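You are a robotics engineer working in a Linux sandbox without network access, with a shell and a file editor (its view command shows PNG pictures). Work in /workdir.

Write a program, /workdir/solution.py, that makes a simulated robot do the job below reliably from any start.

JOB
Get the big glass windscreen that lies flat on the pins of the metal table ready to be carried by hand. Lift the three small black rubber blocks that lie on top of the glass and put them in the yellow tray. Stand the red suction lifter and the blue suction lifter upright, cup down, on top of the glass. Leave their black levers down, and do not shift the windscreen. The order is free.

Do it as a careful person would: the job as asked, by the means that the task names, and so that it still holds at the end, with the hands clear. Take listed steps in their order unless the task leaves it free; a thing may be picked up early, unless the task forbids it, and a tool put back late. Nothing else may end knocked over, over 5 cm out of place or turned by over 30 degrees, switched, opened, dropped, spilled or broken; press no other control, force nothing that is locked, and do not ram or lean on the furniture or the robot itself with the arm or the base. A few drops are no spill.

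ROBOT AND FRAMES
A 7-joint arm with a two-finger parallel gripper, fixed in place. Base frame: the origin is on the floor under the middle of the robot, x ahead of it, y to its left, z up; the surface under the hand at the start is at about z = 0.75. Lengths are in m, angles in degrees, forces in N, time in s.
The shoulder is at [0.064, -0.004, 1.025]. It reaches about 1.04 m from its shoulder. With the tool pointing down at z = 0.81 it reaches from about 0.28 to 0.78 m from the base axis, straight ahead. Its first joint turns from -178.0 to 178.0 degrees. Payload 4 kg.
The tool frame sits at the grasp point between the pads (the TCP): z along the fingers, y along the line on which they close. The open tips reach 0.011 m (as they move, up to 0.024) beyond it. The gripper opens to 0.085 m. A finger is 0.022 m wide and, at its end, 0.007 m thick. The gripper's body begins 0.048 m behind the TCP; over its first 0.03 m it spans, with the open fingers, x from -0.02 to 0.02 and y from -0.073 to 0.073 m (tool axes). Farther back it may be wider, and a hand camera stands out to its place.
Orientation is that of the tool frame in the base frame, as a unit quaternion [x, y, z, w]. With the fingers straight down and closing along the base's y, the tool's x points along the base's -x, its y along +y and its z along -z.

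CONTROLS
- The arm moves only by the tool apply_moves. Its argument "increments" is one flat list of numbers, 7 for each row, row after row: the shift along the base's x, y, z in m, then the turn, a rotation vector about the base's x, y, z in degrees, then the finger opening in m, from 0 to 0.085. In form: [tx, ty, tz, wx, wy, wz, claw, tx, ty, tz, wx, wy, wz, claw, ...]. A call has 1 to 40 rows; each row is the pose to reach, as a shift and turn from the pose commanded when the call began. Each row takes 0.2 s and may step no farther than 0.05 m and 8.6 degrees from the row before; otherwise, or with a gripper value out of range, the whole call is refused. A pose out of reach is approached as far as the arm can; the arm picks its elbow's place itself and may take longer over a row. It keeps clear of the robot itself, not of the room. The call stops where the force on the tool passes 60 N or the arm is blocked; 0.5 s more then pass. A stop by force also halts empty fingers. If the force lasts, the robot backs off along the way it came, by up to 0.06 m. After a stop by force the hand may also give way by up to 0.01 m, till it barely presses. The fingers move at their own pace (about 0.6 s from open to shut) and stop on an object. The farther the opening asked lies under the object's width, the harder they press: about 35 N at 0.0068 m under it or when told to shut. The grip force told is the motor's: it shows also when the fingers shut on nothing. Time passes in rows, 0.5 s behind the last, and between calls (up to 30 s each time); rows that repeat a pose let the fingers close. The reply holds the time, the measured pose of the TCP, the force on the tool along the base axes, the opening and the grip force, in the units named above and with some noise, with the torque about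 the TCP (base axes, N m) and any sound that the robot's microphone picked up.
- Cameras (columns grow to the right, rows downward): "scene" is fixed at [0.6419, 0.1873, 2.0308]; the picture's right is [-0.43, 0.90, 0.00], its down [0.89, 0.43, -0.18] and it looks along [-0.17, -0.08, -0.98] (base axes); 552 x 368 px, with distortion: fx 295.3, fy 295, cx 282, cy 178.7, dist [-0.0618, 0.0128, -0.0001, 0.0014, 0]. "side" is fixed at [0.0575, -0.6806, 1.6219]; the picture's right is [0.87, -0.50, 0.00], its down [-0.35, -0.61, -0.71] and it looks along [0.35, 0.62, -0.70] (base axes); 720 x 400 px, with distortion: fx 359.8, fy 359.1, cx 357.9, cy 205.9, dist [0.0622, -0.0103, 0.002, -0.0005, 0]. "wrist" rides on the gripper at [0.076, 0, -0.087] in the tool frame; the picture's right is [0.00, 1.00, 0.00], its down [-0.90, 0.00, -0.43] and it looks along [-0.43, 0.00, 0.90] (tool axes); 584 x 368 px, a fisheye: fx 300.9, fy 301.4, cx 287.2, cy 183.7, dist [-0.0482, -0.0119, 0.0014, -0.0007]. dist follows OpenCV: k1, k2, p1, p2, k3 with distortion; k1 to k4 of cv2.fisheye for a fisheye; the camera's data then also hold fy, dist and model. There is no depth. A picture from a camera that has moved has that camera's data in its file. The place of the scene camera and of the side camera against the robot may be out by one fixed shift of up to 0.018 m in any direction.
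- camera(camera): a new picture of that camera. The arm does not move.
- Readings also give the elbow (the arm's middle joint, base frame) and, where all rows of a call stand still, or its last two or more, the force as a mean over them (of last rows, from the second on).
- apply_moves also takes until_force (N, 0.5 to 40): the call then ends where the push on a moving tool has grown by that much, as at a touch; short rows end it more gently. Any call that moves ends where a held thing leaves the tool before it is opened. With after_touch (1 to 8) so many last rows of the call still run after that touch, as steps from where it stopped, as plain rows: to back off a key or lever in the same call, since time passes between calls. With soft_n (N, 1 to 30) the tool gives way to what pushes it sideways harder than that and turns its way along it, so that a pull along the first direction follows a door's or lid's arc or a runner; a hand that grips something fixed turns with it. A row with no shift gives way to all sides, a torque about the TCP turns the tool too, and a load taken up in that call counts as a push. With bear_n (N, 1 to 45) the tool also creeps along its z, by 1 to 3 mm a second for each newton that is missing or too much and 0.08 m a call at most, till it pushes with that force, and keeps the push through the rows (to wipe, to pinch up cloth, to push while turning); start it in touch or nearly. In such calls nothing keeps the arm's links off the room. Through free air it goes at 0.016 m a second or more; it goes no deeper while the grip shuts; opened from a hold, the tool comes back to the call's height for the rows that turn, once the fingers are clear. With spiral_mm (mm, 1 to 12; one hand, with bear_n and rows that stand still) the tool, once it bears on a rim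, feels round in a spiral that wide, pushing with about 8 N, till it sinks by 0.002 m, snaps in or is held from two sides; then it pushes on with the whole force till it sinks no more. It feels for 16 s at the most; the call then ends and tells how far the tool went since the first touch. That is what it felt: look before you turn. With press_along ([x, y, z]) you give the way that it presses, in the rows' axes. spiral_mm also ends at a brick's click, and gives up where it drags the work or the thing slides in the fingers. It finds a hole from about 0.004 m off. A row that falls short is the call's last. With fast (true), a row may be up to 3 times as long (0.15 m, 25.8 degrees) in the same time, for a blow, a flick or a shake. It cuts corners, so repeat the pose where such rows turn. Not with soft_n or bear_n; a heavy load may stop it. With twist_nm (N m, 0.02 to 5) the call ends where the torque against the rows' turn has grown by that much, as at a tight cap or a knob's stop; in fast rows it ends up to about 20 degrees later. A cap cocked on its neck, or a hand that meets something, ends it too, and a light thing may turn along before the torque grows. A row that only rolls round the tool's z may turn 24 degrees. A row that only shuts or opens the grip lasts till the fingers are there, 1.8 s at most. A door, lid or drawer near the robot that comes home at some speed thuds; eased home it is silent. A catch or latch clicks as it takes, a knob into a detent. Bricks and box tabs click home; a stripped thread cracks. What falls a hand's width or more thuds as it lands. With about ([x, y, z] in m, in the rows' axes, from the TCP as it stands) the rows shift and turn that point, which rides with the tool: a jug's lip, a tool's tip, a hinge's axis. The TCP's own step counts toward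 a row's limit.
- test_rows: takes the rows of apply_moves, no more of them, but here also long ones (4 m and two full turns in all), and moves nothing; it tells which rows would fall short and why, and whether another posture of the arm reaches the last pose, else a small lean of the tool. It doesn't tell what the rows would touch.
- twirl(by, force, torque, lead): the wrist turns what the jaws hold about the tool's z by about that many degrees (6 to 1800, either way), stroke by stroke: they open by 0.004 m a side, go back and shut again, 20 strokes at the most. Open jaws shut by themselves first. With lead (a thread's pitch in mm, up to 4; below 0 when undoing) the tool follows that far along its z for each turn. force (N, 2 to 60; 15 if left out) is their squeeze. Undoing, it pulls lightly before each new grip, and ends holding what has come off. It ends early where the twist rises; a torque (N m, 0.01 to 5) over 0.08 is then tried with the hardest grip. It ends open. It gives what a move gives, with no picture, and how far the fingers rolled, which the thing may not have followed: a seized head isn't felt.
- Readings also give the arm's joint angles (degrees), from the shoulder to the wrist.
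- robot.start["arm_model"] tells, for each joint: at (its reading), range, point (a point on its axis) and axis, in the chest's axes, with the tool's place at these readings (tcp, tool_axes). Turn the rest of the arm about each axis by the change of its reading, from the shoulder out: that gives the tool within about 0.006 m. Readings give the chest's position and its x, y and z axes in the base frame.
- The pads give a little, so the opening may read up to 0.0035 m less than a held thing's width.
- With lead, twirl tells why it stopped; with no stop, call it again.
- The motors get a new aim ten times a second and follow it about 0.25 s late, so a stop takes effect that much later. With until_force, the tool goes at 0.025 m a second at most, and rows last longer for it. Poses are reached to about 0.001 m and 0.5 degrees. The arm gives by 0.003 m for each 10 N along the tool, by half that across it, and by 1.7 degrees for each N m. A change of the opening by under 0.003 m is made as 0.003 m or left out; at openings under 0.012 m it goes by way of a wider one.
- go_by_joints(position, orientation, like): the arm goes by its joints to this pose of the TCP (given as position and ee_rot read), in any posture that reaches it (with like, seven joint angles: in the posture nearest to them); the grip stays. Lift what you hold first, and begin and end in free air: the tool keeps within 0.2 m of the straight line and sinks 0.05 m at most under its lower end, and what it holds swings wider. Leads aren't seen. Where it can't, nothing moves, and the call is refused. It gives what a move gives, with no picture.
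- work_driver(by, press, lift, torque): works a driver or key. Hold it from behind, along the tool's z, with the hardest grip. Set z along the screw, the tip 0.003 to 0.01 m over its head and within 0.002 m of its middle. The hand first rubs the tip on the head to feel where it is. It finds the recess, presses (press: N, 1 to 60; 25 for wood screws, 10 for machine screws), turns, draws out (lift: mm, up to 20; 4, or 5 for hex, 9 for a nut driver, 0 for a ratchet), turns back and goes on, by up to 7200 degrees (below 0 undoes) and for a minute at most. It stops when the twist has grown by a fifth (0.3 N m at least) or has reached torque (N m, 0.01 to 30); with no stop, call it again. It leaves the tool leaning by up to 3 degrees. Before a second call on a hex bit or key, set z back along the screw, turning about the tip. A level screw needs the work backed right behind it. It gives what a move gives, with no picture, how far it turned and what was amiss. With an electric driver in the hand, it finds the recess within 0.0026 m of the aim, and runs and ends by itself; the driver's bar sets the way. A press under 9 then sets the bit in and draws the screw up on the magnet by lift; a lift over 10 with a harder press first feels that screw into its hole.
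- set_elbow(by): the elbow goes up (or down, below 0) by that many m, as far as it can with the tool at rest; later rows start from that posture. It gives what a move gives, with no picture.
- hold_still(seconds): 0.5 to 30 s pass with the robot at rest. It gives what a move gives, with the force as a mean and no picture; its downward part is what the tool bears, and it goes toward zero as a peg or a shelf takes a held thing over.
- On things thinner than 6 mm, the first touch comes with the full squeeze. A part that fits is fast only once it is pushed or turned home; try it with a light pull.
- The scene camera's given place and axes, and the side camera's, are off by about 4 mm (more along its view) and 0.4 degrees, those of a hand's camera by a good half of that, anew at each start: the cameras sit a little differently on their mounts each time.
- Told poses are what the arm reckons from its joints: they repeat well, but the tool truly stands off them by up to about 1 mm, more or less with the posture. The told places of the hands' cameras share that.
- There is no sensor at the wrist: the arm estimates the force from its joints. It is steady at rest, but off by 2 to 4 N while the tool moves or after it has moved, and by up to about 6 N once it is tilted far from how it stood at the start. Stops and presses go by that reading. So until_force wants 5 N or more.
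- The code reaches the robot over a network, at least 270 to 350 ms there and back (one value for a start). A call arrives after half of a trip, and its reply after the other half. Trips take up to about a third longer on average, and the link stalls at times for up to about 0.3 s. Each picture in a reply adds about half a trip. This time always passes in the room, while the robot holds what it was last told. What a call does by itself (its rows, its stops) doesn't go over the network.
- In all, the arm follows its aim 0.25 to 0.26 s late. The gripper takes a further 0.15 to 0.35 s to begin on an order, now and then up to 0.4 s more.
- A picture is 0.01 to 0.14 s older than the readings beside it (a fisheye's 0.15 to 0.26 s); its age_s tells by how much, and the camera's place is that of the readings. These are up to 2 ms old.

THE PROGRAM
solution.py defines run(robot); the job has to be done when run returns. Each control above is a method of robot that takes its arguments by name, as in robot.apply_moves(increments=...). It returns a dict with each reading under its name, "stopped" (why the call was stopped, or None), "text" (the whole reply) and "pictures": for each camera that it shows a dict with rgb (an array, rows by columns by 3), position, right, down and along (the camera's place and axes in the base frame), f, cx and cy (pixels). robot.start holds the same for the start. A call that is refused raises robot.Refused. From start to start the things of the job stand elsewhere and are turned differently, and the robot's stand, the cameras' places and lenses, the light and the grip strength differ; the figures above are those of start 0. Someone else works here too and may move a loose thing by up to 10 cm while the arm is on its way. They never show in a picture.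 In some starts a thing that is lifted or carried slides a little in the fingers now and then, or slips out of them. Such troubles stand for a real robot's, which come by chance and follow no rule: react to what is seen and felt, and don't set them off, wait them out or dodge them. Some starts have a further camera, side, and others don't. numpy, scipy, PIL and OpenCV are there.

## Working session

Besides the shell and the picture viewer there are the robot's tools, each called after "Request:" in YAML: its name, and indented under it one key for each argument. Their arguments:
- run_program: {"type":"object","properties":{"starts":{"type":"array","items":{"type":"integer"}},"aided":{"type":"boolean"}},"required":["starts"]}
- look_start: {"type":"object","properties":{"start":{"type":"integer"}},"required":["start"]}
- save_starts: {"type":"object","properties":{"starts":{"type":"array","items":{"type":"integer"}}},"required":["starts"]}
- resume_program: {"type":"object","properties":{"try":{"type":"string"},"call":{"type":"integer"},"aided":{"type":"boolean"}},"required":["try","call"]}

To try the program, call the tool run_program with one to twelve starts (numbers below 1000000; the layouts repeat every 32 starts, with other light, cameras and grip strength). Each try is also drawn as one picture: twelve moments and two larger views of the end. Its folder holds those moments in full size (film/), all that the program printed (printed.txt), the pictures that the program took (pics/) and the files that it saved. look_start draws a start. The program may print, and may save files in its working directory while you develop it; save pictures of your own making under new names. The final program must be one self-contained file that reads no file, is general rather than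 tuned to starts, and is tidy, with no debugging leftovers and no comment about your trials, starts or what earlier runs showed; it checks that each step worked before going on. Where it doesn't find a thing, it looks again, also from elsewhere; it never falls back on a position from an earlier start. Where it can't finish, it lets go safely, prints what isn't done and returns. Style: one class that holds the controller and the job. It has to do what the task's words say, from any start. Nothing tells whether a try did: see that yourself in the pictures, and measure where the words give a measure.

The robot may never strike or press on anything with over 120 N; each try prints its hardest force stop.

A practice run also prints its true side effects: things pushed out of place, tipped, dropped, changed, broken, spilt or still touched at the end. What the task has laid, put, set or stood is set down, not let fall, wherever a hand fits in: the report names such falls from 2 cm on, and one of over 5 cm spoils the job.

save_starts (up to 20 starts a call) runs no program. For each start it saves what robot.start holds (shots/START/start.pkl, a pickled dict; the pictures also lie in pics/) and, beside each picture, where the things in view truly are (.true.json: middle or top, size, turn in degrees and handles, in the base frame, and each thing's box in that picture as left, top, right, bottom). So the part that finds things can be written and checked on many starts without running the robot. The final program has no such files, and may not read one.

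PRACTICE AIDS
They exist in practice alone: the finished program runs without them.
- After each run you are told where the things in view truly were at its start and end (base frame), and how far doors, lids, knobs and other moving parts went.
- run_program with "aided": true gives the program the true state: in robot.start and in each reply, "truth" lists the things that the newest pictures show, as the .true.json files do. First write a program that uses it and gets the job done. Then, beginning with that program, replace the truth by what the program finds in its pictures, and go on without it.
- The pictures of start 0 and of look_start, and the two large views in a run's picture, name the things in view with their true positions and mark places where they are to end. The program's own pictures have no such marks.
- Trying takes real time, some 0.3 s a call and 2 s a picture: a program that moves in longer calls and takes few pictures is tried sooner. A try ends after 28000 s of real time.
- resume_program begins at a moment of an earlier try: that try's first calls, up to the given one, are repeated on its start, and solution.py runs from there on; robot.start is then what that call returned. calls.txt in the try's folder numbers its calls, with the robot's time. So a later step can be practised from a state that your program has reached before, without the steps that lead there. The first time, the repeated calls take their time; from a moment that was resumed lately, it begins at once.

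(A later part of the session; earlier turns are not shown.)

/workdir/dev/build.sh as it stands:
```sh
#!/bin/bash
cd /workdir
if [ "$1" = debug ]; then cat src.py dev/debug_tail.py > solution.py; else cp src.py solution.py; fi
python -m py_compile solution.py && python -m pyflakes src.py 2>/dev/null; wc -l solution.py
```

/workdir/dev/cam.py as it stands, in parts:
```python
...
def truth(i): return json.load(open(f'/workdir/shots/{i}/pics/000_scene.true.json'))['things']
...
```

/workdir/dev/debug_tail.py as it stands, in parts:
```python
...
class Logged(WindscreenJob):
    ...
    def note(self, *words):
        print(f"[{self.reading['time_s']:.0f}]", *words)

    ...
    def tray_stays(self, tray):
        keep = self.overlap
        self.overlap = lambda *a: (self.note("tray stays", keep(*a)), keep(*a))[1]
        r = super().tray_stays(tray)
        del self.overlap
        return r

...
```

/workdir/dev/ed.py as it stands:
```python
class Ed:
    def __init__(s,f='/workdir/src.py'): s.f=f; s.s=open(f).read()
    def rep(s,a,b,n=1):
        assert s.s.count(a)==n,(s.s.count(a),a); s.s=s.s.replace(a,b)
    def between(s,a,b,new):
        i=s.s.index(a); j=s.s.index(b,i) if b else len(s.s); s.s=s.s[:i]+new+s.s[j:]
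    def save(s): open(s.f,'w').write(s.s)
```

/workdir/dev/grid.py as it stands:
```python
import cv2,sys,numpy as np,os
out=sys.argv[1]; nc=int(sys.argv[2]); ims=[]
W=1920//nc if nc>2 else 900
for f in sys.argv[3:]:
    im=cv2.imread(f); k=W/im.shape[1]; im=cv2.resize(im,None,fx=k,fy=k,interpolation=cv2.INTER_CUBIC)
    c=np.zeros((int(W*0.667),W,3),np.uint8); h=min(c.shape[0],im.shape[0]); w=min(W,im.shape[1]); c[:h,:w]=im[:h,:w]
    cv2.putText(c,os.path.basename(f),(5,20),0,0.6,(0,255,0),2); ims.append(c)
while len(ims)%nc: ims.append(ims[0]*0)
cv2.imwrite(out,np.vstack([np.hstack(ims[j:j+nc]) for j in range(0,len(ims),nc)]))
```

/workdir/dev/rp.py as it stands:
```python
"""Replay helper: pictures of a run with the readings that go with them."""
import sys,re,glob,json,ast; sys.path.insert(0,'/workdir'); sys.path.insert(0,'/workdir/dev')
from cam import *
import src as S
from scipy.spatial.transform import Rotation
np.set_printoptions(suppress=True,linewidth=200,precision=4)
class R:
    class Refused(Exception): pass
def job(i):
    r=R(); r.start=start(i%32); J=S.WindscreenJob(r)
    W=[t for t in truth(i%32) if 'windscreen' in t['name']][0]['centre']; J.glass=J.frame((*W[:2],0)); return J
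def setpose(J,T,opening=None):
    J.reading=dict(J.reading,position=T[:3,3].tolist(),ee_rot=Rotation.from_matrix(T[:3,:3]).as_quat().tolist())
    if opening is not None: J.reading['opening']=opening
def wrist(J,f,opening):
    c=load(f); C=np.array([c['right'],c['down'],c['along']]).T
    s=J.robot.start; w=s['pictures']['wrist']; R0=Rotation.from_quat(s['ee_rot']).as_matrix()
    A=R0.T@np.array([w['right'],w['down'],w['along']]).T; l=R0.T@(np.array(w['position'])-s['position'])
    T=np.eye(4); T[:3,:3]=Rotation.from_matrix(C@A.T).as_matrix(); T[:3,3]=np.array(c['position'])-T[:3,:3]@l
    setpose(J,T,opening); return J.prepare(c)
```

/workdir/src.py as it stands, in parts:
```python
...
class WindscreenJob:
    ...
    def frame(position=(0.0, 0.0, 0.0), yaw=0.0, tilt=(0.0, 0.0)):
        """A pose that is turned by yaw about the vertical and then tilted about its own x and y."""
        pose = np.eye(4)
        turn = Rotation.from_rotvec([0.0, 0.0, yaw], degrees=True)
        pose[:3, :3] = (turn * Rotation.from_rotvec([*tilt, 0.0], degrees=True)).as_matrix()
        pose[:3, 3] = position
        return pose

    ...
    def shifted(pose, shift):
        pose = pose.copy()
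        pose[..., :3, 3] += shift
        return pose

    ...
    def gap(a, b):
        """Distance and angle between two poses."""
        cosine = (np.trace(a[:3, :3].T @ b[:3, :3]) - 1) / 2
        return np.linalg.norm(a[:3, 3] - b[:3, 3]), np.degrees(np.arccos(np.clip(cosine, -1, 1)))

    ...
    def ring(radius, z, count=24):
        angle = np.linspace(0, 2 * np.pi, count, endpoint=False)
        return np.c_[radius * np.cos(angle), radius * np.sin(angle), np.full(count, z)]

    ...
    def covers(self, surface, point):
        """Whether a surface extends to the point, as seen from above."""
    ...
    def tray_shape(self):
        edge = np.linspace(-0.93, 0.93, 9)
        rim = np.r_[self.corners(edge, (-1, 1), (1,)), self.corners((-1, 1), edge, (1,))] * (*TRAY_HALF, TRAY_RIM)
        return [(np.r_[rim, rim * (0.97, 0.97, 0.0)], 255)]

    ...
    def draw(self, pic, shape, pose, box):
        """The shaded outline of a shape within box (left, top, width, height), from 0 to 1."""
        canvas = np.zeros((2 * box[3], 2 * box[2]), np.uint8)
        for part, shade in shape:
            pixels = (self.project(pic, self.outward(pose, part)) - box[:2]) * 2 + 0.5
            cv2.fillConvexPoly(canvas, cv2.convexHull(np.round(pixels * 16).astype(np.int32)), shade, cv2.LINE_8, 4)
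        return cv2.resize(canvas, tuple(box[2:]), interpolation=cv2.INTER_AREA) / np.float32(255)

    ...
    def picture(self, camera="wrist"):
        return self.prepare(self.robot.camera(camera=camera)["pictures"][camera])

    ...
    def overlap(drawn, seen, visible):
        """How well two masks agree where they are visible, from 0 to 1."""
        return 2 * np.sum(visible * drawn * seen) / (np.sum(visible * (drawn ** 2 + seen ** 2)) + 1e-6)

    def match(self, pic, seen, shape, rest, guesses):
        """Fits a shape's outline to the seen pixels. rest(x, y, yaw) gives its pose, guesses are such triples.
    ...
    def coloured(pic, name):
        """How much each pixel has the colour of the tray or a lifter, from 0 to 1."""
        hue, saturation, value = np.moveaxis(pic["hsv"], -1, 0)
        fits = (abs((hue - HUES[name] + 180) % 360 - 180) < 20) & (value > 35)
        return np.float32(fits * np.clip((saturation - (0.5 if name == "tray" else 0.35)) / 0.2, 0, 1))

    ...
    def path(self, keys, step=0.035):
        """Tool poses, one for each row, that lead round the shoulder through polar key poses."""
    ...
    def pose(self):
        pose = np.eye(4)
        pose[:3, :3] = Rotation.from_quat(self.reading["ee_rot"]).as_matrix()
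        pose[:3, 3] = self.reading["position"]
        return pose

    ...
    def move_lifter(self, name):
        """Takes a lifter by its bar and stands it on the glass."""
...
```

View /workdir/runs/012_start42/film.png

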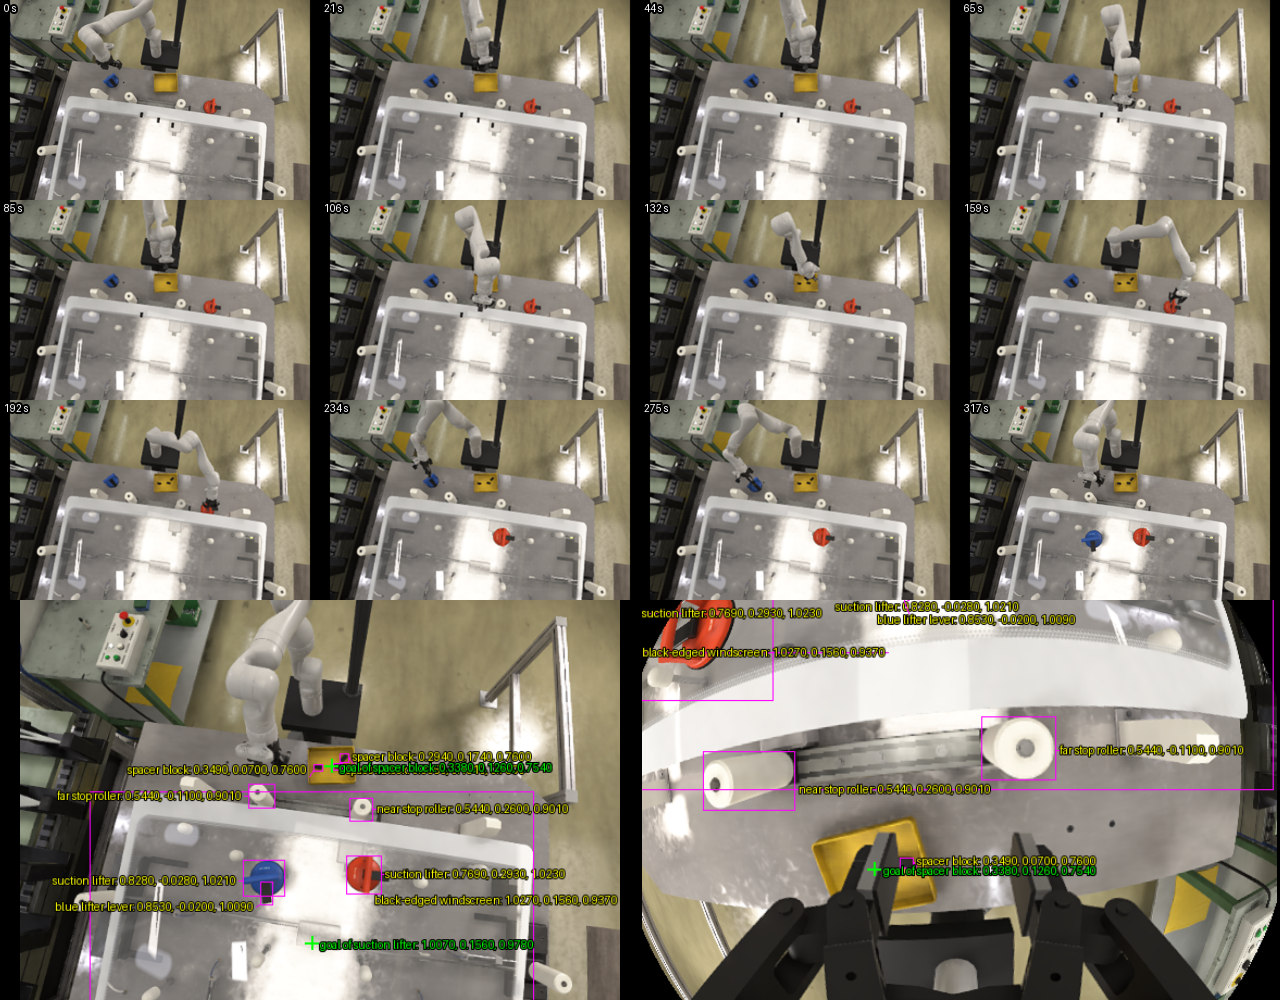

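```bash
cd /workdir; grep -h "tray stays" runs/01[012]_*/log.txt | awk '{print $4}' | sort -n | awk '{a[NR]=$1} END{print NR, a[1],a[2],a[3],a[4],a[5],a[6],a[int(NR/10)],a[int(NR/2)],a[NR]}'; cd dev; cat > t12.py <<'EOF'
from rp import *
import os
res={}
for run in sorted(glob.glob('/workdir/runs/011_start*')+glob.glob('/workdir/runs/012_start*')):
    i=int(run.split('start')[1]); J=job(i); T=truth(i%32)
    t=[t for t in T if 'top' in t][0]; tray=J.frame((*t['top'][:2],0.75),t['yaw'])
    for f in sorted(glob.glob(run+'/pics/*_wrist.png')):
        pic=wrist(J,f,0.0163)
        if J.pose[2,3]<0.84 and J.covers('table',J.pose[:3,3]) and np.linalg.norm(J.pose[:2,3]-tray[:2,3])<0.09:
            h,w=pic['open'].shape; seen=J.coloured(pic,'tray'); vis=pic['open']*(pic['hsv'][...,2]>70)
            o=lambda s:J.overlap(J.draw(pic,J.tray_shape(),J.shifted(tray,s),np.array([0,0,w,h])),seen,vis)
            if o(0)<0.8: print('moved?',f,o(0)); continue
            if i==43: print(f,o(0),tray[:2,3])
            for d in (0,0.01,0.015,0.02,0.03,0.05):
                res.setdefault(d,[]).extend(o(p) for p in J.ring(d,0,8))
for d,v in res.items(): print(d,np.percentile(v,[0,5,25,50,75,95,100]))
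EOF
python t12.py
```

```text
86 0.8579904 0.8582304 0.9059155 0.9184144 0.9204935 0.92073864 0.9304402 0.97607136 0.99839884Traceback (most recent call last):
  File "/workdir/dev/t12.py", line 8, in <module>
    pic=wrist(J,f,0.0163)
  File "/workdir/dev/rp.py", line 16, in wrist
    c=load(f); C=np.array([c['right'],c['down'],c['along']]).T
  File "/workdir/dev/cam.py", line 27, in load
    c=json.load(open(f+'.json')); c['rgb']=cv2.imread(f+'.png')[:,:,::-1].copy(); return c
                ~~~~^^^^^^^^^^^
FileNotFoundError: [Errno 2] No such file or directory: '/workdir/runs/011_start37/pics/000_wrist.png.json'
```

```bash
cd /workdir/dev; sed -i 's/pic=wrist(J,f,0.0163)/pic=wrist(J,f[:-4],0.0163)/' t12.py; python t12.py
```

```text
/workdir/runs/011_start43/pics/031_wrist.png 0.96095157 [0.273 0.227]
/workdir/runs/011_start43/pics/057_wrist.png 0.97371984 [0.273 0.227]
/workdir/runs/011_start43/pics/081_wrist.png 0.937886 [0.273 0.227]
/workdir/runs/011_start43/pics/089_wrist.png 0.9350572 [0.273 0.227]
/workdir/runs/011_start43/pics/097_wrist.png 0.9312368 [0.273 0.227]
0 [0.9312 0.9379 0.9739 0.9809 0.9898 0.9967 0.998 ]
0.01 [0.7837 0.8403 0.9107 0.9394 0.9568 0.9742 0.9915]
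0.015 [0.6896 0.7611 0.8663 0.9104 0.9338 0.9602 0.9891]
0.02 [0.5689 0.6824 0.8249 0.8805 0.9125 0.947  0.9894]
0.03 [0.324  0.549  0.7407 0.8258 0.8692 0.9202 0.9888]
0.05 [0.1504 0.3744 0.5801 0.7098 0.7855 0.8619 0.9732]
```

```bash
cd /workdir/dev; cat > t12.py <<'EOF'
from rp import *
import os,time
from multiprocessing import Pool
def one(run):
    res=[]
    i=int(run.split('start')[1]); J=job(i); T=truth(i%32)
    t=[t for t in T if 'top' in t][0]; tray=J.frame((*t['top'][:2],0.75),t['yaw'])
    for f in sorted(glob.glob(run+'/pics/*_wrist.png')):
        pic=wrist(J,f[:-4],0.0163)
        if J.pose[2,3]<0.84 and J.covers('table',J.pose[:3,3]) and np.linalg.norm(J.pose[:2,3]-tray[:2,3])<0.09:
            pic['open']*=pic['hsv'][...,2]>70
            for d in (0,0.01,0.03,0.05):
                for p in J.ring(d,0,3 if d else 1):
                    g=J.shifted(tray,p); t0=time.time()
                    fit,o,_=J.match(pic,J.coloured(pic,'tray'),J.tray_shape(),lambda x,y,yaw:J.shifted(g@J.frame(yaw=yaw),(x,y,0)),[(0.,0.,0.)])
                    res.append((d,J.gap(fit,g)[0],o,J.gap(fit,tray)[0],time.time()-t0))
    return res
with Pool(2) as P: r=np.array(sum(P.map(one,sorted(glob.glob('/workdir/runs/011_start*'))),[]))
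for d in (0,0.01,0.03,0.05):
    v=r[r[:,0]==d]; print(d,'shift',np.percentile(v[:,1],[0,5,50,95,100]),'overlap',np.percentile(v[:,2],[0,5,50]),'err',np.percentile(v[:,3],[50,95,100]),v[:,4].mean(),'pass',np.mean((v[:,1]<0.02)&(v[:,2]>0.9)))
EOF
python t12.py
```

```text
0 shift [0.0007 0.0009 0.003  0.0053 0.0059] overlap [0.9799 0.9833 0.9922] err [0.003  0.0053 0.0059] 0.0632228788576628 pass 1.0
0.01 shift [0.0051 0.006  0.0103 0.0138 0.0155] overlap [0.9798 0.9829 0.9922] err [0.0027 0.0053 0.0058] 0.0677682684178938 pass 1.0
0.03 shift [0.0128 0.026  0.0302 0.0341 0.036 ] overlap [0.9798 0.9832 0.9923] err [0.003  0.0054 0.0427] 0.0732334245715225 pass 0.017543859649122806
0.05 shift [0.0216 0.046  0.0505 0.0546 0.0559] overlap [0.9787 0.9829 0.9925] err [0.0026 0.0054 0.0352] 0.07868970067877519 pass 0.0
```

```bash
cd /workdir; cat > /tmp/e.py <<'EOF'
import sys; sys.path.insert(0,'/workdir/dev')
from ed import Ed
e=Ed()
e.between('''    def tray_stays(self, tray):''','''    def move_lifter(self''',
'''    def tray_stays(self, tray):
        """Whether what the hand camera shows of the tray from close by still fits a pose."""
        pic = self.picture()
        pic["open"] *= pic["hsv"][..., 2] > 70
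        fit, overlap, _ = self.match(pic, self.coloured(pic, "tray"), self.tray_shape(),
                                     lambda x, y, yaw: tray @ self.frame((x, y, 0.0), yaw), [(0.0, 0.0, 0.0)])
        distance, angle = self.gap(fit, tray)
        return overlap > 0.9 and distance < 0.018 and angle < 10

''')
e.save()
e=Ed('/workdir/dev/debug_tail.py')
e.between('''        keep = self.overlap
''','''    def set_grip''','''        self.fits = []
        r = super().tray_stays(tray)
        self.note("tray stays", r, tray[:2, 3].round(4), self.fits)
        return r

''')
e.save()
EOF
python /tmp/e.py; dev/build.sh debug
```

```text
1056 solution.py
```

Request:
run_program:
  starts: [47,48,49,50,51,52,53,54,55,56,57,58]

```text
start 47: the program ran to its end; ended at 263 s after 106 calls; force stops 0; side effects: none; picture: runs/013_start47/film.png
truly, at the start (base frame, m): spacer block middle [0.68, 0.07, 0.982], turned 180.0 degrees; kit tray top [0.328, -0.124, 0.754], turned -14.0 degrees; spacer block middle [0.7, 0.17, 0.982], turned 180.0 degrees; spacer block middle [0.66, -0.051, 0.979], turned 180.0 degrees; suction lifter middle [0.408, 0.082, 0.798], turned -24.0 degrees; black-edged windscreen middle [1.027, 0.106, 0.937], turned 180.0 degrees; suction lifter middle [0.435, -0.422, 0.798], turned -5.0 degrees; near stop roller middle [0.544, 0.21, 0.901], turned to 0.0 degrees (shut 0.0, open 360.0); red lifter lever middle [0.397, 0.057, 0.787], turned to -0.0 degrees (shut 0.0, open 52.0)
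truly, at the end (base frame, m): spacer block middle [0.301, -0.117, 0.76], turned 1.0 degrees; kit tray top [0.328, -0.124, 0.754], turned -14.0 degrees; spacer block middle [0.356, -0.131, 0.76], turned 31.0 degrees; spacer block middle [0.374, -0.173, 0.76], turned 16.0 degrees; suction lifter middle [0.788, 0.255, 1.022], turned 46.0 degrees; black-edged windscreen middle [1.027, 0.106, 0.937], turned 180.0 degrees; suction lifter middle [0.827, -0.075, 1.021], turned 0.0 degrees; far stop roller middle [0.544, -0.16, 0.901], turned to 0.0 degrees (shut 0.0, open 360.0); blue lifter lever middle [0.827, -0.102, 1.008], turned to -0.0 degrees (shut 0.0, open 52.0); near stop roller middle [0.544, 0.21, 0.901], turned to 0.0 degrees (shut 0.0, open 360.0)
truly, parts that move: near stop roller turns from 0 (shut) to 360 (open) degrees: 0 at the start, 0 to 0 on the way, 0 at the end; red lifter lever turns from 0 (shut) to 52 (open) degrees: -0 at the start, -0 to -0 on the way, -0 at the end; far stop roller turns from 0 (shut) to 360 (open) degrees: 0 at the start, 0 to 0 on the way, 0 at the end; blue lifter lever turns from 0 (shut) to 52 (open) degrees: -0 at the start, -0 to -0 on the way, -0 at the end
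Done: the blocks lie in the tray and both lifters stand on the glass.

start 48: the program ran to its end; ended at 246 s after 105 calls; force stops 0; side effects: none; picture: runs/013_start48/film.png
truly, at the start (base frame, m): spacer block middle [0.68, 0.07, 0.982], turned 180.0 degrees; kit tray top [0.329, -0.042, 0.754], turned -154.0 degrees; spacer block middle [0.7, 0.17, 0.982], turned 180.0 degrees; spacer block middle [0.66, -0.051, 0.979], turned 180.0 degrees; suction lifter middle [0.332, 0.464, 0.798], turned -72.0 degrees; black-edged windscreen middle [1.027, 0.106, 0.937], turned 180.0 degrees; suction lifter middle [0.393, -0.384, 0.798], turned -150.0 degrees; far stop roller middle [0.544, -0.16, 0.901], turned to 0.0 degrees (shut 0.0, open 360.0); kit tray middle [0.329, -0.042, 0.767], turned -154.0 degrees; near stop roller middle [0.544, 0.21, 0.901], turned to 0.0 degrees (shut 0.0, open 360.0)
truly, at the end (base frame, m): spacer block middle [0.308, -0.053, 0.76], turned 26.0 degrees; kit tray top [0.329, -0.042, 0.754], turned -154.0 degrees; spacer block middle [0.355, -0.028, 0.76], turned 40.0 degrees; spacer block middle [0.397, -0.052, 0.76], turned -94.0 degrees; suction lifter middle [0.788, 0.248, 1.023], turned -165.0 degrees; black-edged windscreen middle [1.027, 0.106, 0.937], turned 180.0 degrees; suction lifter middle [0.807, -0.076, 1.021], turned 165.0 degrees; far stop roller middle [0.544, -0.16, 0.901], turned to 0.0 degrees (shut 0.0, open 360.0); blue lifter lever middle [0.814, -0.049, 1.01], turned to -0.0 degrees (shut 0.0, open 52.0); near stop roller middle [0.544, 0.21, 0.901], turned to 0.0 degrees (shut 0.0, open 360.0)
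truly, parts that move: far stop roller turns from 0 (shut) to 360 (open) degrees: 0 at the start, 0 to 0 on the way, 0 at the end; near stop roller turns from 0 (shut) to 360 (open) degrees: 0 at the start, 0 to 0 on the way, 0 at the end; blue lifter lever turns from 0 (shut) to 52 (open) degrees: -0 at the start, -0 to -0 on the way, -0 at the end; red lifter lever turns from 0 (shut) to 52 (open) degrees: -0 at the start, -0 to -0 on the way, -0 at the end
Done: the blocks lie in the tray and both lifters stand on the glass.

start 49: the program ran to its end; ended at 241 s after 104 calls; force stops 0; side effects: none; picture: runs/013_start49/film.png
truly, at the start (base frame, m): spacer block middle [0.63, 0.07, 0.982], turned 180.0 degrees; kit tray top [0.298, 0.159, 0.754], turned -131.0 degrees; spacer block middle [0.65, 0.17, 0.982], turned 180.0 degrees; spacer block middle [0.61, -0.05, 0.979], turned 180.0 degrees; suction lifter middle [0.315, 0.394, 0.798], turned 144.0 degrees; black-edged windscreen middle [0.977, 0.106, 0.937], turned 180.0 degrees; suction lifter middle [0.328, -0.2, 0.798], turned 45.0 degrees; far stop roller middle [0.494, -0.16, 0.901], turned to 0.0 degrees (shut 0.0, open 360.0); blue lifter lever middle [0.347, -0.219, 0.787], turned to -0.0 degrees (shut 0.0, open 52.0)
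truly, at the end (base frame, m): spacer block middle [0.322, 0.185, 0.76], turned 79.0 degrees; kit tray top [0.298, 0.159, 0.754], turned -131.0 degrees; spacer block middle [0.286, 0.142, 0.76], turned 65.0 degrees; spacer block middle [0.242, 0.142, 0.76], turned 5.0 degrees; suction lifter middle [0.758, 0.289, 1.021], turned 15.0 degrees; black-edged windscreen middle [0.977, 0.106, 0.937], turned 180.0 degrees; suction lifter middle [0.777, -0.075, 1.021], turned 15.0 degrees; far stop roller middle [0.494, -0.16, 0.901], turned to 0.0 degrees (shut 0.0, open 360.0); blue lifter lever middle [0.784, -0.1, 1.008], turned to -0.0 degrees (shut 0.0, open 52.0); near stop roller middle [0.494, 0.21, 0.901], turned to 0.0 degrees (shut 0.0, open 360.0)
truly, parts that move: far stop roller turns from 0 (shut) to 360 (open) degrees: 0 at the start, 0 to 0 on the way, 0 at the end; blue lifter lever turns from 0 (shut) to 52 (open) degrees: -0 at the start, -0 to -0 on the way, -0 at the end; near stop roller turns from 0 (shut) to 360 (open) degrees: 0 at the start, 0 to 0 on the way, 0 at the end; red lifter lever turns from 0 (shut) to 52 (open) degrees: -0 at the start, -0 to -0 on the way, -0 at the end
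Done: the blocks lie in the tray and both lifters stand on the glass.

start 50: the program ran to its end; ended at 375 s after 153 calls; force stops 0; side effects: none; picture: runs/013_start50/film.png
truly, at the start (base frame, m): spacer block middle [0.68, 0.12, 0.982], turned 180.0 degrees; kit tray top [0.397, -0.01, 0.754], turned 108.0 degrees; spacer block middle [0.7, 0.22, 0.982], turned 180.0 degrees; spacer block middle [0.66, -0.001, 0.979], turned 180.0 degrees; suction lifter middle [0.411, 0.224, 0.798], turned -35.0 degrees; black-edged windscreen middle [1.028, 0.156, 0.937], turned 180.0 degrees; suction lifter middle [0.491, -0.552, 0.798], turned -61.0 degrees; near stop roller middle [0.544, 0.26, 0.901], turned to 0.0 degrees (shut 0.0, open 360.0); red lifter lever middle [0.396, 0.202, 0.787], turned to -0.0 degrees (shut 0.0, open 52.0)
truly, at the end (base frame, m): spacer block middle [0.388, 0.016, 0.76], turned 80.0 degrees; kit tray top [0.397, -0.01, 0.754], turned 108.0 degrees; spacer block middle [0.408, -0.039, 0.76], turned -70.0 degrees; spacer block middle [0.382, -0.075, 0.76], turned 63.0 degrees; suction lifter middle [0.769, 0.296, 1.023], turned 164.0 degrees; black-edged windscreen middle [1.028, 0.156, 0.937], turned 180.0 degrees; suction lifter middle [0.828, -0.028, 1.021], turned -105.0 degrees; far stop roller middle [0.544, -0.11, 0.901], turned to 0.0 degrees (shut 0.0, open 360.0); blue lifter lever middle [0.802, -0.02, 1.009], turned to -0.0 degrees (shut 0.0, open 52.0); near stop roller middle [0.544, 0.26, 0.901], turned to 0.0 degrees (shut 0.0, open 360.0)
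truly, parts that move: near stop roller turns from 0 (shut) to 360 (open) degrees: 0 at the start, 0 to 0 on the way, 0 at the end; red lifter lever turns from 0 (shut) to 52 (open) degrees: -0 at the start, -0 to -0 on the way, -0 at the end; far stop roller turns from 0 (shut) to 360 (open) degrees: 0 at the start, 0 to 0 on the way, 0 at the end; blue lifter lever turns from 0 (shut) to 52 (open) degrees: -0 at the start, -0 to -0 on the way, -0 at the end
Setback: the red lifter isn't where it was.
Setback: the red lifter slipped out of the fingers.
Setback: the red lifter slipped out of the fingers.
Setback: the blue lifter slipped out of the fingers.
Done: the blocks lie in the tray and both lifters stand on the glass.

start 51: the program ran to its end; ended at 244 s after 104 calls; force stops 0; side effects: none; picture: runs/013_start51/film.png
truly, at the start (base frame, m): spacer block middle [0.63, 0.12, 0.982], turned 180.0 degrees; kit tray top [0.323, 0.049, 0.754], turned -3.0 degrees; spacer block middle [0.65, 0.22, 0.982], turned 180.0 degrees; spacer block middle [0.61, 0.0, 0.979], turned 180.0 degrees; suction lifter middle [0.27, 0.435, 0.798], turned -97.0 degrees; black-edged windscreen middle [0.978, 0.156, 0.937], turned 180.0 degrees; suction lifter middle [0.249, -0.364, 0.798], turned 32.0 degrees; far stop roller middle [0.494, -0.11, 0.901], turned to 0.0 degrees (shut 0.0, open 360.0)
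truly, at the end (base frame, m): spacer block middle [0.346, 0.048, 0.76], turned 57.0 degrees; kit tray top [0.323, 0.049, 0.754], turned -3.0 degrees; spacer block middle [0.288, 0.053, 0.76], turned -18.0 degrees; spacer block middle [0.379, 0.084, 0.76], turned -33.0 degrees; suction lifter middle [0.759, 0.302, 1.022], turned 180.0 degrees; black-edged windscreen middle [0.978, 0.156, 0.937], turned 180.0 degrees; suction lifter middle [0.778, -0.027, 1.021], turned 15.0 degrees; far stop roller middle [0.494, -0.11, 0.901], turned to 0.0 degrees (shut 0.0, open 360.0); blue lifter lever middle [0.784, -0.053, 1.008], turned to -0.0 degrees (shut 0.0, open 52.0); near stop roller middle [0.494, 0.26, 0.901], turned to 0.0 degrees (shut 0.0, open 360.0)
truly, parts that move: far stop roller turns from 0 (shut) to 360 (open) degrees: 0 at the start, 0 to 0 on the way, 0 at the end; near stop roller turns from 0 (shut) to 360 (open) degrees: 0 at the start, 0 to 0 on the way, 0 at the end; red lifter lever turns from 0 (shut) to 52 (open) degrees: -0 at the start, -0 to -0 on the way, -0 at the end; blue lifter lever turns from 0 (shut) to 52 (open) degrees: -0 at the start, -0 to -0 on the way, -0 at the end; glass feeler slides from 0 (shut) to 25 (open) mm: 10.8 at the start, 10.8 to 10.8 on the way, 10.8 at the end
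Done: the blocks lie in the tray and both lifters stand on the glass.

start 52: the program ran to its end; ended at 275 s after 110 calls; force stops 0; side effects: none; picture: runs/013_start52/film.png
truly, at the start (base frame, m): spacer block middle [0.63, 0.02, 0.982], turned 180.0 degrees; kit tray top [0.324, -0.243, 0.754], turned -162.0 degrees; spacer block middle [0.65, 0.12, 0.982], turned 180.0 degrees; spacer block middle [0.61, -0.1, 0.979], turned 180.0 degrees; suction lifter middle [0.35, 0.316, 0.798], turned 92.0 degrees; black-edged windscreen middle [0.977, 0.056, 0.937], turned 180.0 degrees; suction lifter middle [0.289, -0.504, 0.798], turned 95.0 degrees; far stop roller middle [0.494, -0.21, 0.901], turned to 0.0 degrees (shut 0.0, open 360.0); near stop roller middle [0.494, 0.16, 0.901], turned to 0.0 degrees (shut 0.0, open 360.0); kit tray middle [0.324, -0.243, 0.767], turned -162.0 degrees
truly, at the end (base frame, m): spacer block middle [0.296, -0.25, 0.76], turned -102.0 degrees; kit tray top [0.324, -0.243, 0.754], turned -162.0 degrees; spacer block middle [0.346, -0.237, 0.76], turned 32.0 degrees; spacer block middle [0.364, -0.191, 0.76], turned -118.0 degrees; suction lifter middle [0.773, 0.241, 1.021], turned 0.0 degrees; black-edged windscreen middle [0.977, 0.056, 0.937], turned 180.0 degrees; suction lifter middle [0.751, -0.125, 1.021], turned -165.0 degrees; blue lifter lever middle [0.744, -0.098, 1.01], turned to -0.0 degrees (shut 0.0, open 52.0); far stop roller middle [0.494, -0.21, 0.901], turned to 0.0 degrees (shut 0.0, open 360.0); near stop roller middle [0.494, 0.16, 0.901], turned to 0.0 degrees (shut 0.0, open 360.0)
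truly, parts that move: far stop roller turns from 0 (shut) to 360 (open) degrees: 0 at the start, 0 to 0 on the way, 0 at the end; near stop roller turns from 0 (shut) to 360 (open) degrees: 0 at the start, 0 to 0 on the way, 0 at the end; red lifter lever turns from 0 (shut) to 52 (open) degrees: -0 at the start, -0 to -0 on the way, -0 at the end; blue lifter lever turns from 0 (shut) to 52 (open) degrees: -0 at the start, -0 to -0 on the way, -0 at the end
Done: the blocks lie in the tray and both lifters stand on the glass.

start 53: the program ran to its end; ended at 259 s after 106 calls; force stops 0; side effects: none; picture: runs/013_start53/film.png
truly, at the start (base frame, m): spacer block middle [0.68, 0.12, 0.982], turned 180.0 degrees; kit tray top [0.333, 0.065, 0.754], turned 101.0 degrees; spacer block middle [0.7, 0.22, 0.982], turned 180.0 degrees; spacer block middle [0.66, -0.001, 0.979], turned 180.0 degrees; suction lifter middle [0.408, 0.365, 0.798], turned 58.0 degrees; black-edged windscreen middle [1.028, 0.156, 0.937], turned 180.0 degrees; suction lifter middle [0.344, -0.465, 0.798], turned 63.0 degrees; far stop roller middle [0.544, -0.11, 0.901], turned to 0.0 degrees (shut 0.0, open 360.0)
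truly, at the end (base frame, m): spacer block middle [0.322, 0.124, 0.76], turned -49.0 degrees; kit tray top [0.333, 0.065, 0.754], turned 101.0 degrees; spacer block middle [0.338, 0.041, 0.76], turned -49.0 degrees; spacer block middle [0.363, 0.102, 0.76], turned -19.0 degrees; suction lifter middle [0.765, 0.3, 1.023], turned 0.0 degrees; black-edged windscreen middle [1.028, 0.156, 0.937], turned 180.0 degrees; suction lifter middle [0.826, -0.023, 1.021], turned -179.0 degrees; far stop roller middle [0.544, -0.11, 0.901], turned to 0.0 degrees (shut 0.0, open 360.0); blue lifter lever middle [0.825, 0.004, 1.01], turned to -0.0 degrees (shut 0.0, open 52.0); near stop roller middle [0.544, 0.26, 0.901], turned to 0.0 degrees (shut 0.0, open 360.0); red lifter lever middle [0.765, 0.272, 1.012], turned to -0.0 degrees (shut 0.0, open 52.0)
truly, parts that move: far stop roller turns from 0 (shut) to 360 (open) degrees: 0 at the start, 0 to 0 on the way, 0 at the end; near stop roller turns from 0 (shut) to 360 (open) degrees: 0 at the start, 0 to 0 on the way, 0 at the end; red lifter lever turns from 0 (shut) to 52 (open) degrees: -0 at the start, -0 to -0 on the way, -0 at the end; blue lifter lever turns from 0 (shut) to 52 (open) degrees: -0 at the start, -0 to -0 on the way, -0 at the end
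Done: the blocks lie in the tray and both lifters stand on the glass.

start 54: the program ran to its end; ended at 273 s after 109 calls; force stops 0; side effects: none; picture: runs/013_start54/film.png
truly, at the start (base frame, m): spacer block middle [0.63, 0.02, 0.982], turned 180.0 degrees; kit tray top [0.331, -0.314, 0.754], turned 150.0 degrees; spacer block middle [0.65, 0.12, 0.982], turned 180.0 degrees; spacer block middle [0.61, -0.1, 0.979], turned 180.0 degrees; suction lifter middle [0.365, 0.367, 0.798], turned -83.0 degrees; black-edged windscreen middle [0.977, 0.056, 0.937], turned 180.0 degrees; suction lifter middle [0.38, -0.567, 0.798], turned 138.0 degrees; near stop roller middle [0.494, 0.16, 0.901], turned to 0.0 degrees (shut 0.0, open 360.0); far stop roller middle [0.494, -0.21, 0.901], turned to 0.0 degrees (shut 0.0, open 360.0)
truly, at the end (base frame, m): spacer block middle [0.357, -0.328, 0.76], turned -15.0 degrees; kit tray top [0.331, -0.314, 0.754], turned 150.0 degrees; spacer block middle [0.308, -0.3, 0.76], turned -15.0 degrees; spacer block middle [0.269, -0.316, 0.76], turned 16.0 degrees; suction lifter middle [0.779, 0.24, 1.021], turned 30.0 degrees; black-edged windscreen middle [0.977, 0.056, 0.937], turned 180.0 degrees; suction lifter middle [0.781, -0.124, 1.021], turned 165.0 degrees; far stop roller middle [0.494, -0.21, 0.901], turned to 0.0 degrees (shut 0.0, open 360.0); blue lifter lever middle [0.788, -0.097, 1.01], turned to -0.0 degrees (shut 0.0, open 52.0); near stop roller middle [0.494, 0.16, 0.901], turned to 0.0 degrees (shut 0.0, open 360.0)
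truly, parts that move: near stop roller turns from 0 (shut) to 360 (open) degrees: 0 at the start, 0 to 0 on the way, 0 at the end; far stop roller turns from 0 (shut) to 360 (open) degrees: 0 at the start, 0 to 0 on the way, 0 at the end; red lifter lever turns from 0 (shut) to 52 (open) degrees: -0 at the start, -0 to -0 on the way, -0 at the end; blue lifter lever turns from 0 (shut) to 52 (open) degrees: -0 at the start, -0 to -0 on the way, -0 at the end
Done: the blocks lie in the tray and both lifters stand on the glass.

start 55: the program ran to its end; ended at 269 s after 114 calls; force stops 0; side effects: none; picture: runs/013_start55/film.png
truly, at the start (base frame, m): spacer block middle [0.63, 0.07, 0.982], turned -180.0 degrees; kit tray top [0.309, 0.046, 0.754], turned -5.0 degrees; spacer block middle [0.65, 0.17, 0.982], turned 180.0 degrees; spacer block middle [0.61, -0.05, 0.979], turned -180.0 degrees; suction lifter middle [0.384, 0.45, 0.798], turned 145.0 degrees; black-edged windscreen middle [0.977, 0.106, 0.937], turned -180.0 degrees; suction lifter middle [0.257, -0.15, 0.798], turned 81.0 degrees; near stop roller middle [0.494, 0.21, 0.901], turned to 0.0 degrees (shut 0.0, open 360.0)
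truly, at the end (base frame, m): spacer block middle [0.338, 0.044, 0.76], turned 54.0 degrees; kit tray top [0.309, 0.046, 0.754], turned -5.0 degrees; spacer block middle [0.281, 0.046, 0.76], turned -35.0 degrees; spacer block middle [0.309, 0.083, 0.76], turned 85.0 degrees; suction lifter middle [0.764, 0.289, 1.021], turned -165.0 degrees; black-edged windscreen middle [0.977, 0.106, 0.937], turned -180.0 degrees; suction lifter middle [0.78, -0.076, 1.021], turned -60.0 degrees; far stop roller middle [0.494, -0.16, 0.901], turned to 0.0 degrees (shut 0.0, open 360.0); blue lifter lever middle [0.756, -0.089, 1.009], turned to -0.0 degrees (shut 0.0, open 52.0); near stop roller middle [0.494, 0.21, 0.901], turned to 0.0 degrees (shut 0.0, open 360.0)
truly, parts that move: near stop roller turns from 0 (shut) to 360 (open) degrees: 0 at the start, 0 to 0 on the way, 0 at the end; far stop roller turns from 0 (shut) to 360 (open) degrees: 0 at the start, 0 to 0 on the way, 0 at the end; blue lifter lever turns from 0 (shut) to 52 (open) degrees: -0 at the start, -0 to -0 on the way, -0 at the end; red lifter lever turns from 0 (shut) to 52 (open) degrees: -0 at the start, -0 to -0 on the way, -0 at the end
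Setback: the blue lifter slipped out of the fingers.
Done: the blocks lie in the tray and both lifters stand on the glass.

start 56: the program ran to its end; ended at 270 s after 116 calls; force stops 0; side effects: none; picture: runs/013_start56/film.png
truly, at the start (base frame, m): spacer block middle [0.63, 0.02, 0.982], turned 180.0 degrees; kit tray top [0.332, -0.162, 0.754], turned -13.0 degrees; spacer block middle [0.65, 0.12, 0.982], turned 180.0 degrees; spacer block middle [0.61, -0.1, 0.979], turned 180.0 degrees; suction lifter middle [0.277, 0.282, 0.798], turned -26.0 degrees; black-edged windscreen middle [0.977, 0.056, 0.937], turned 180.0 degrees; suction lifter middle [0.44, -0.58, 0.798], turned -37.0 degrees; near stop roller middle [0.494, 0.16, 0.901], turned to 0.0 degrees (shut 0.0, open 360.0); red lifter lever middle [0.265, 0.258, 0.787], turned to -0.0 degrees (shut 0.0, open 52.0)
truly, at the end (base frame, m): spacer block middle [0.366, -0.171, 0.76], turned -88.0 degrees; kit tray top [0.332, -0.162, 0.754], turned -13.0 degrees; spacer block middle [0.312, -0.155, 0.76], turned 18.0 degrees; spacer block middle [0.275, -0.184, 0.76], turned 33.0 degrees; suction lifter middle [0.78, 0.234, 1.021], turned -134.0 degrees; black-edged windscreen middle [0.977, 0.056, 0.937], turned 180.0 degrees; suction lifter middle [0.779, -0.123, 1.021], turned -60.0 degrees; far stop roller middle [0.494, -0.21, 0.901], turned to 0.0 degrees (shut 0.0, open 360.0); blue lifter lever middle [0.755, -0.136, 1.009], turned to -0.0 degrees (shut 0.0, open 52.0); near stop roller middle [0.494, 0.16, 0.901], turned to 0.0 degrees (shut 0.0, open 360.0)
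truly, parts that move: near stop roller turns from 0 (shut) to 360 (open) degrees: 0 at the start, 0 to 0 on the way, 0 at the end; red lifter lever turns from 0 (shut) to 52 (open) degrees: -0 at the start, -0 to -0 on the way, -0 at the end; far stop roller turns from 0 (shut) to 360 (open) degrees: 0 at the start, 0 to 0 on the way, 0 at the end; blue lifter lever turns from 0 (shut) to 52 (open) degrees: -0 at the start, -0 to -0 on the way, -0 at the end; glass feeler slides from 0 (shut) to 25 (open) mm: 10.8 at the start, 10.8 to 10.8 on the way, 10.8 at the end
Setback: the red lifter slipped out of the fingers.
Done: the blocks lie in the tray and both lifters stand on the glass.

start 57: the program ran to its end; ended at 267 s after 113 calls; force stops 0; side effects: none; picture: runs/013_start57/film.png
truly, at the start (base frame, m): spacer block middle [0.63, 0.02, 0.982], turned 180.0 degrees; kit tray top [0.296, 0.122, 0.754], turned -153.0 degrees; spacer block middle [0.65, 0.12, 0.982], turned 180.0 degrees; spacer block middle [0.61, -0.1, 0.979], turned 180.0 degrees; suction lifter middle [0.401, 0.467, 0.798], turned -137.0 degrees; black-edged windscreen middle [0.977, 0.056, 0.937], turned 180.0 degrees; suction lifter middle [0.373, -0.215, 0.798], turned -35.0 degrees; near stop roller middle [0.494, 0.16, 0.901], turned to 0.0 degrees (shut 0.0, open 360.0)
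truly, at the end (base frame, m): spacer block middle [0.32, 0.136, 0.76], turned 73.0 degrees; kit tray top [0.296, 0.122, 0.754], turned -153.0 degrees; spacer block middle [0.272, 0.109, 0.76], turned -3.0 degrees; spacer block middle [0.362, 0.117, 0.76], turned 58.0 degrees; suction lifter middle [0.779, 0.236, 1.021], turned -180.0 degrees; black-edged windscreen middle [0.977, 0.056, 0.937], turned 180.0 degrees; suction lifter middle [0.781, -0.127, 1.021], turned -60.0 degrees; blue lifter lever middle [0.758, -0.14, 1.009], turned to -0.0 degrees (shut 0.0, open 52.0); far stop roller middle [0.494, -0.21, 0.901], turned to 0.0 degrees (shut 0.0, open 360.0); near stop roller middle [0.494, 0.16, 0.901], turned to 0.0 degrees (shut 0.0, open 360.0)
truly, parts that move: near stop roller turns from 0 (shut) to 360 (open) degrees: 0 at the start, 0 to 0 on the way, 0 at the end; far stop roller turns from 0 (shut) to 360 (open) degrees: 0 at the start, 0 to 0 on the way, 0 at the end; blue lifter lever turns from 0 (shut) to 52 (open) degrees: -0 at the start, -0 to -0 on the way, -0 at the end; red lifter lever turns from 0 (shut) to 52 (open) degrees: -0 at the start, -0 to -0 on the way, -0 at the end
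Setback: the red lifter isn't where it was.
Done: the blocks lie in the tray and both lifters stand on the glass.

start 58: the program ran to its end; ended at 241 s after 102 calls; force stops 0; side effects: none; picture: runs/013_start58/film.png
truly, at the start (base frame, m): spacer block middle [0.68, 0.07, 0.982], turned 180.0 degrees; kit tray top [0.325, 0.025, 0.754], turned -107.0 degrees; spacer block middle [0.7, 0.17, 0.982], turned 180.0 degrees; spacer block middle [0.66, -0.051, 0.979], turned 180.0 degrees; suction lifter middle [0.44, 0.335, 0.798], turned 141.0 degrees; black-edged windscreen middle [1.027, 0.106, 0.937], turned 180.0 degrees; suction lifter middle [0.414, -0.258, 0.798], turned -100.0 degrees; far stop roller middle [0.544, -0.16, 0.901], turned to 0.0 degrees (shut 0.0, open 360.0)
truly, at the end (base frame, m): spacer block middle [0.318, -0.002, 0.76], turned 58.0 degrees; kit tray top [0.325, 0.025, 0.754], turned -107.0 degrees; spacer block middle [0.334, 0.051, 0.76], turned 57.0 degrees; spacer block middle [0.308, 0.086, 0.76], turned -62.0 degrees; suction lifter middle [0.787, 0.247, 1.023], turned -165.0 degrees; black-edged windscreen middle [1.027, 0.106, 0.937], turned 180.0 degrees; suction lifter middle [0.807, -0.077, 1.021], turned 150.0 degrees; far stop roller middle [0.544, -0.16, 0.901], turned to 0.0 degrees (shut 0.0, open 360.0); blue lifter lever middle [0.82, -0.053, 1.01], turned to -0.0 degrees (shut 0.0, open 52.0); near stop roller middle [0.544, 0.21, 0.901], turned to 0.0 degrees (shut 0.0, open 360.0)
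truly, parts that move: far stop roller turns from 0 (shut) to 360 (open) degrees: 0 at the start, 0 to 0 on the way, 0 at the end; blue lifter lever turns from 0 (shut) to 52 (open) degrees: -0 at the start, -0 to -0 on the way, -0 at the end; near stop roller turns from 0 (shut) to 360 (open) degrees: 0 at the start, 0 to 0 on the way, 0 at the end; red lifter lever turns from 0 (shut) to 52 (open) degrees: -0 at the start, -0 to -0 on the way, -0 at the end
Done: the blocks lie in the tray and both lifters stand on the glass.
```

```bash
cd /workdir; for s in 50 55 56; do grep -B1 "slipped" runs/013_start$s/log.txt | grep " at " | cut -c1-70; done; grep -h "tray stays" runs/013_*/log.txt | grep -c True;  grep -h "tray stays" runs/013_*/log.txt | grep -c False
```

```text
[186]   at [0.4033, 0.3898, 0.8943] F [0.8, -1.4, 2.2] o 0.0 20.2 q [5
[228]   at [0.4569, 0.4891, 0.8964] F [2.6, -0.7, 1.7] o 0.0 20.3 q [4
[302]   at [0.4439, -0.2638, 0.8996] F [0.2, -1.4, 0.7] o 0.0 19.5 q [
[203]   at [0.3435, -0.223, 0.8811] F [1.0, 1.4, 0.6] o 0.0 16.2 q [-9
[164]   at [0.4446, 0.4839, 0.9] F [1.4, 0.7, 1.3] o 0.0 33.4 q [50.9,
36
0
```

View /workdir/runs/013_start50/film.png

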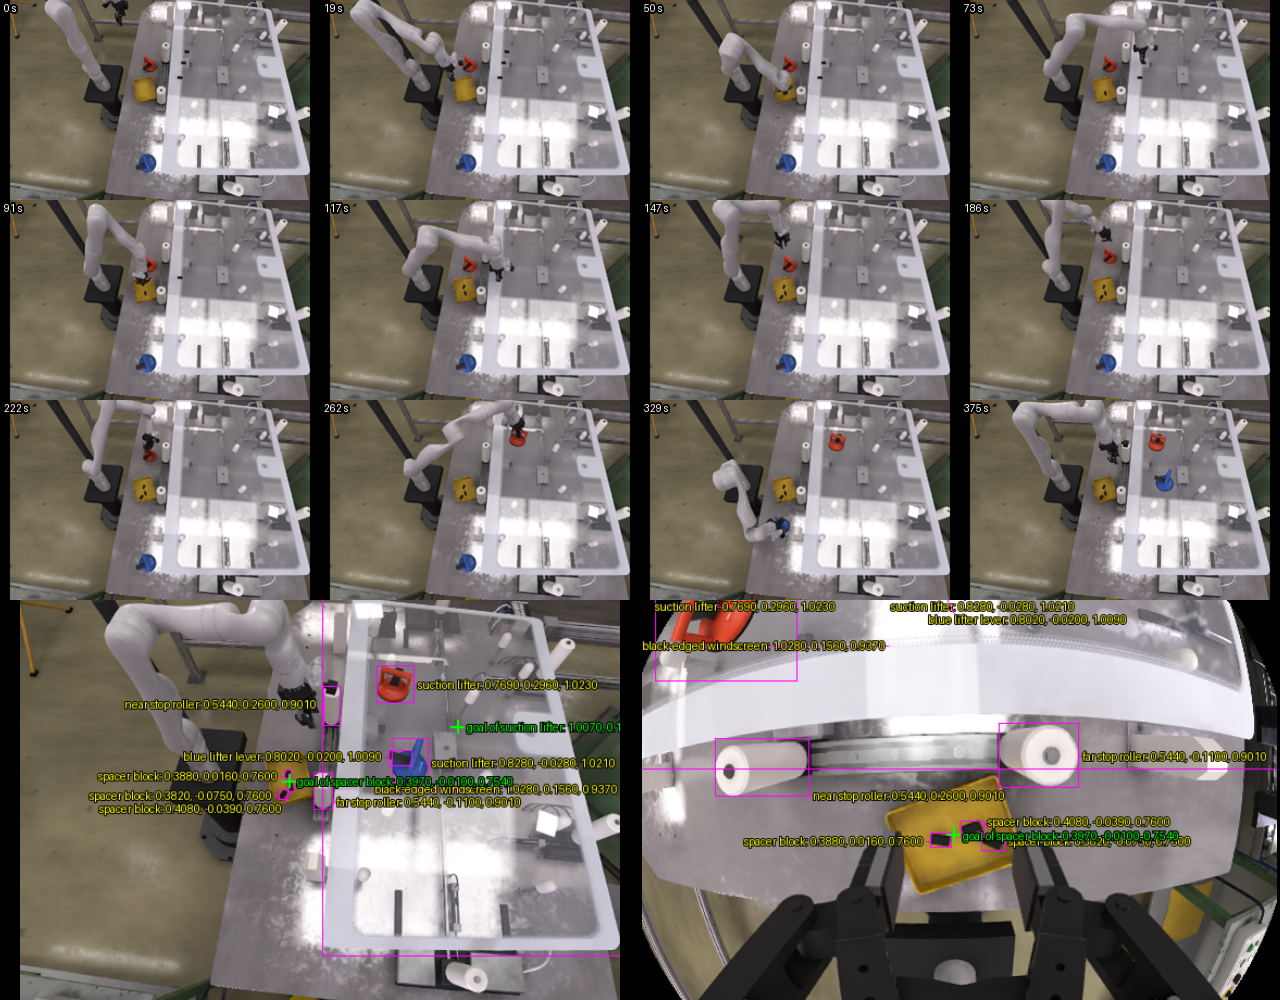

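```bash
cd /workdir; python dev/grid.py /tmp/g.png 2 runs/011_start46/pics/{101,104,106}_wrist.png $(ls runs/011_start46/film/*.png | tail -1); grep -n "" runs/011_start46/calls.txt | sed -n 92,108p | cut -c1-160; ls runs/011_start46/film runs/011_start39/pics | tr '\n' ' '
```

```text
92:92 221.5 s camera
93:93 224.8 s apply_moves
94:94 225.1 s camera
95:95 229.5 s apply_moves
96:96 229.8 s camera
97:97 232.0 s apply_moves
98:98 233.2 s go_by_joints
99:99 237.1 s apply_moves
100:100 237.5 s camera
101:101 244.2 s apply_moves
102:102 244.6 s camera
103:103 247.6 s apply_moves
104:104 248.0 s camera
105:105 251.5 s apply_moves
106:106 253.5 s apply_moves
107:107 255.4 s apply_moves
108:108 260.1 s apply_moves
runs/011_start39/pics: 000_scene.json 000_scene.png 000_side.json 000_side.png 000_wrist.json 000_wrist.png 003_wrist.json 003_wrist.png 005_wrist.json 005_wrist.png 008_wrist.json 008_wrist.png 011_wrist.json 011_wrist.png 013_wrist.json 013_wrist.png 016_wrist.json 016_wrist.png 018_wrist.json 018_wrist.png 025_wrist.json 025_wrist.png 028_wrist.json 028_wrist.png 034_wrist.json 034_wrist.png 037_wrist.json 037_wrist.png 040_wrist.json 040_wrist.png 043_wrist.json 043_wrist.png 050_wrist.json 050_wrist.png 053_wrist.json 053_wrist.png 059_wrist.json 059_wrist.png 062_wrist.json 062_wrist.png 065_wrist.json 065_wrist.png 067_wrist.json 067_wrist.png 074_wrist.json 074_wrist.png 076_wrist.json 076_wrist.png 083_wrist.json 083_wrist.png 085_wrist.json 085_wrist.png 088_wrist.json 088_wrist.png 090_wrist.json 090_wrist.png 100_wrist.json 100_wrist.png 101_scene.json 101_scene.png 103_wrist.json 103_wrist.png 105_wrist.json 105_wrist.png 108_wrist.json 108_wrist.png 112_wrist.json 112_wrist.png 114_wrist.json 114_wrist.png 116_wrist.json 116_wrist.png 119_wrist.json 119_wrist.png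 121_wrist.json 121_wrist.png 126_wrist.json 126_wrist.png 128_wrist.json 128_wrist.png 131_wrist.json 131_wrist.png 140_wrist.json 140_wrist.png 141_scene.json 141_scene.png 143_wrist.json 143_wrist.png 145_wrist.json 145_wrist.png 147_wrist.json 147_wrist.png 151_wrist.json 151_wrist.png 156_wrist.json 156_wrist.png 158_wrist.json 158_wrist.png 160_wrist.json 160_wrist.png 162_wrist.json 162_wrist.png 167_wrist.json 167_wrist.png 169_wrist.json 169_wrist.png 170_scene.json 170_scene.png 172_wrist.json 172_wrist.png 175_wrist.json 175_wrist.png 178_wrist.json 178_wrist.png 182_wrist.json 182_wrist.png 187_wrist.json 187_wrist.png 189_wrist.json 189_wrist.png 191_wrist.json 191_wrist.png 194_wrist.json 194_wrist.png 198_wrist.json 198_wrist.png 199_scene.json 199_scene.png 201_wrist.json 201_wrist.png 203_wrist.json 203_wrist.png 205_wrist.json 205_wrist.png 209_wrist.json 209_wrist.png 211_wrist.json 211_wrist.png 213_wrist.json 213_wrist.png 215_wrist.json 215_wrist.png 217_wrist.json 217_wrist.png 222_wrist.json 222_wrist.png 224_wrist.json 224_wrist.png 225_scene.json 225_scene.png 227_wrist.json 227_wrist.png 229_wrist.json 229_wrist.png 231_wrist.json 231_wrist.png 235_wrist.json 235_wrist.png 237_wrist.json 237_wrist.png 239_wrist.json 239_wrist.png 241_wrist.json 241_wrist.png 243_wrist.json 243_wrist.png 248_wrist.json 248_wrist.png 249_scene.json 249_scene.png 252_wrist.json 252_wrist.png 255_wrist.json 255_wrist.png 257_wrist.json 257_wrist.png 262_wrist.json 262_wrist.png 264_wrist.json 264_wrist.png 267_wrist.json 267_wrist.png 269_wrist.json 269_wrist.png 271_wrist.json 271_wrist.png  runs/011_start46/film: 00_0s.png 01_30s.png 02_53s.png 03_81s.png 04_102s.png 05_129s.png 06_156s.png 07_199s.png 08_237s.png 09_288s.png 10_346s.png 11_402s.png 
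```

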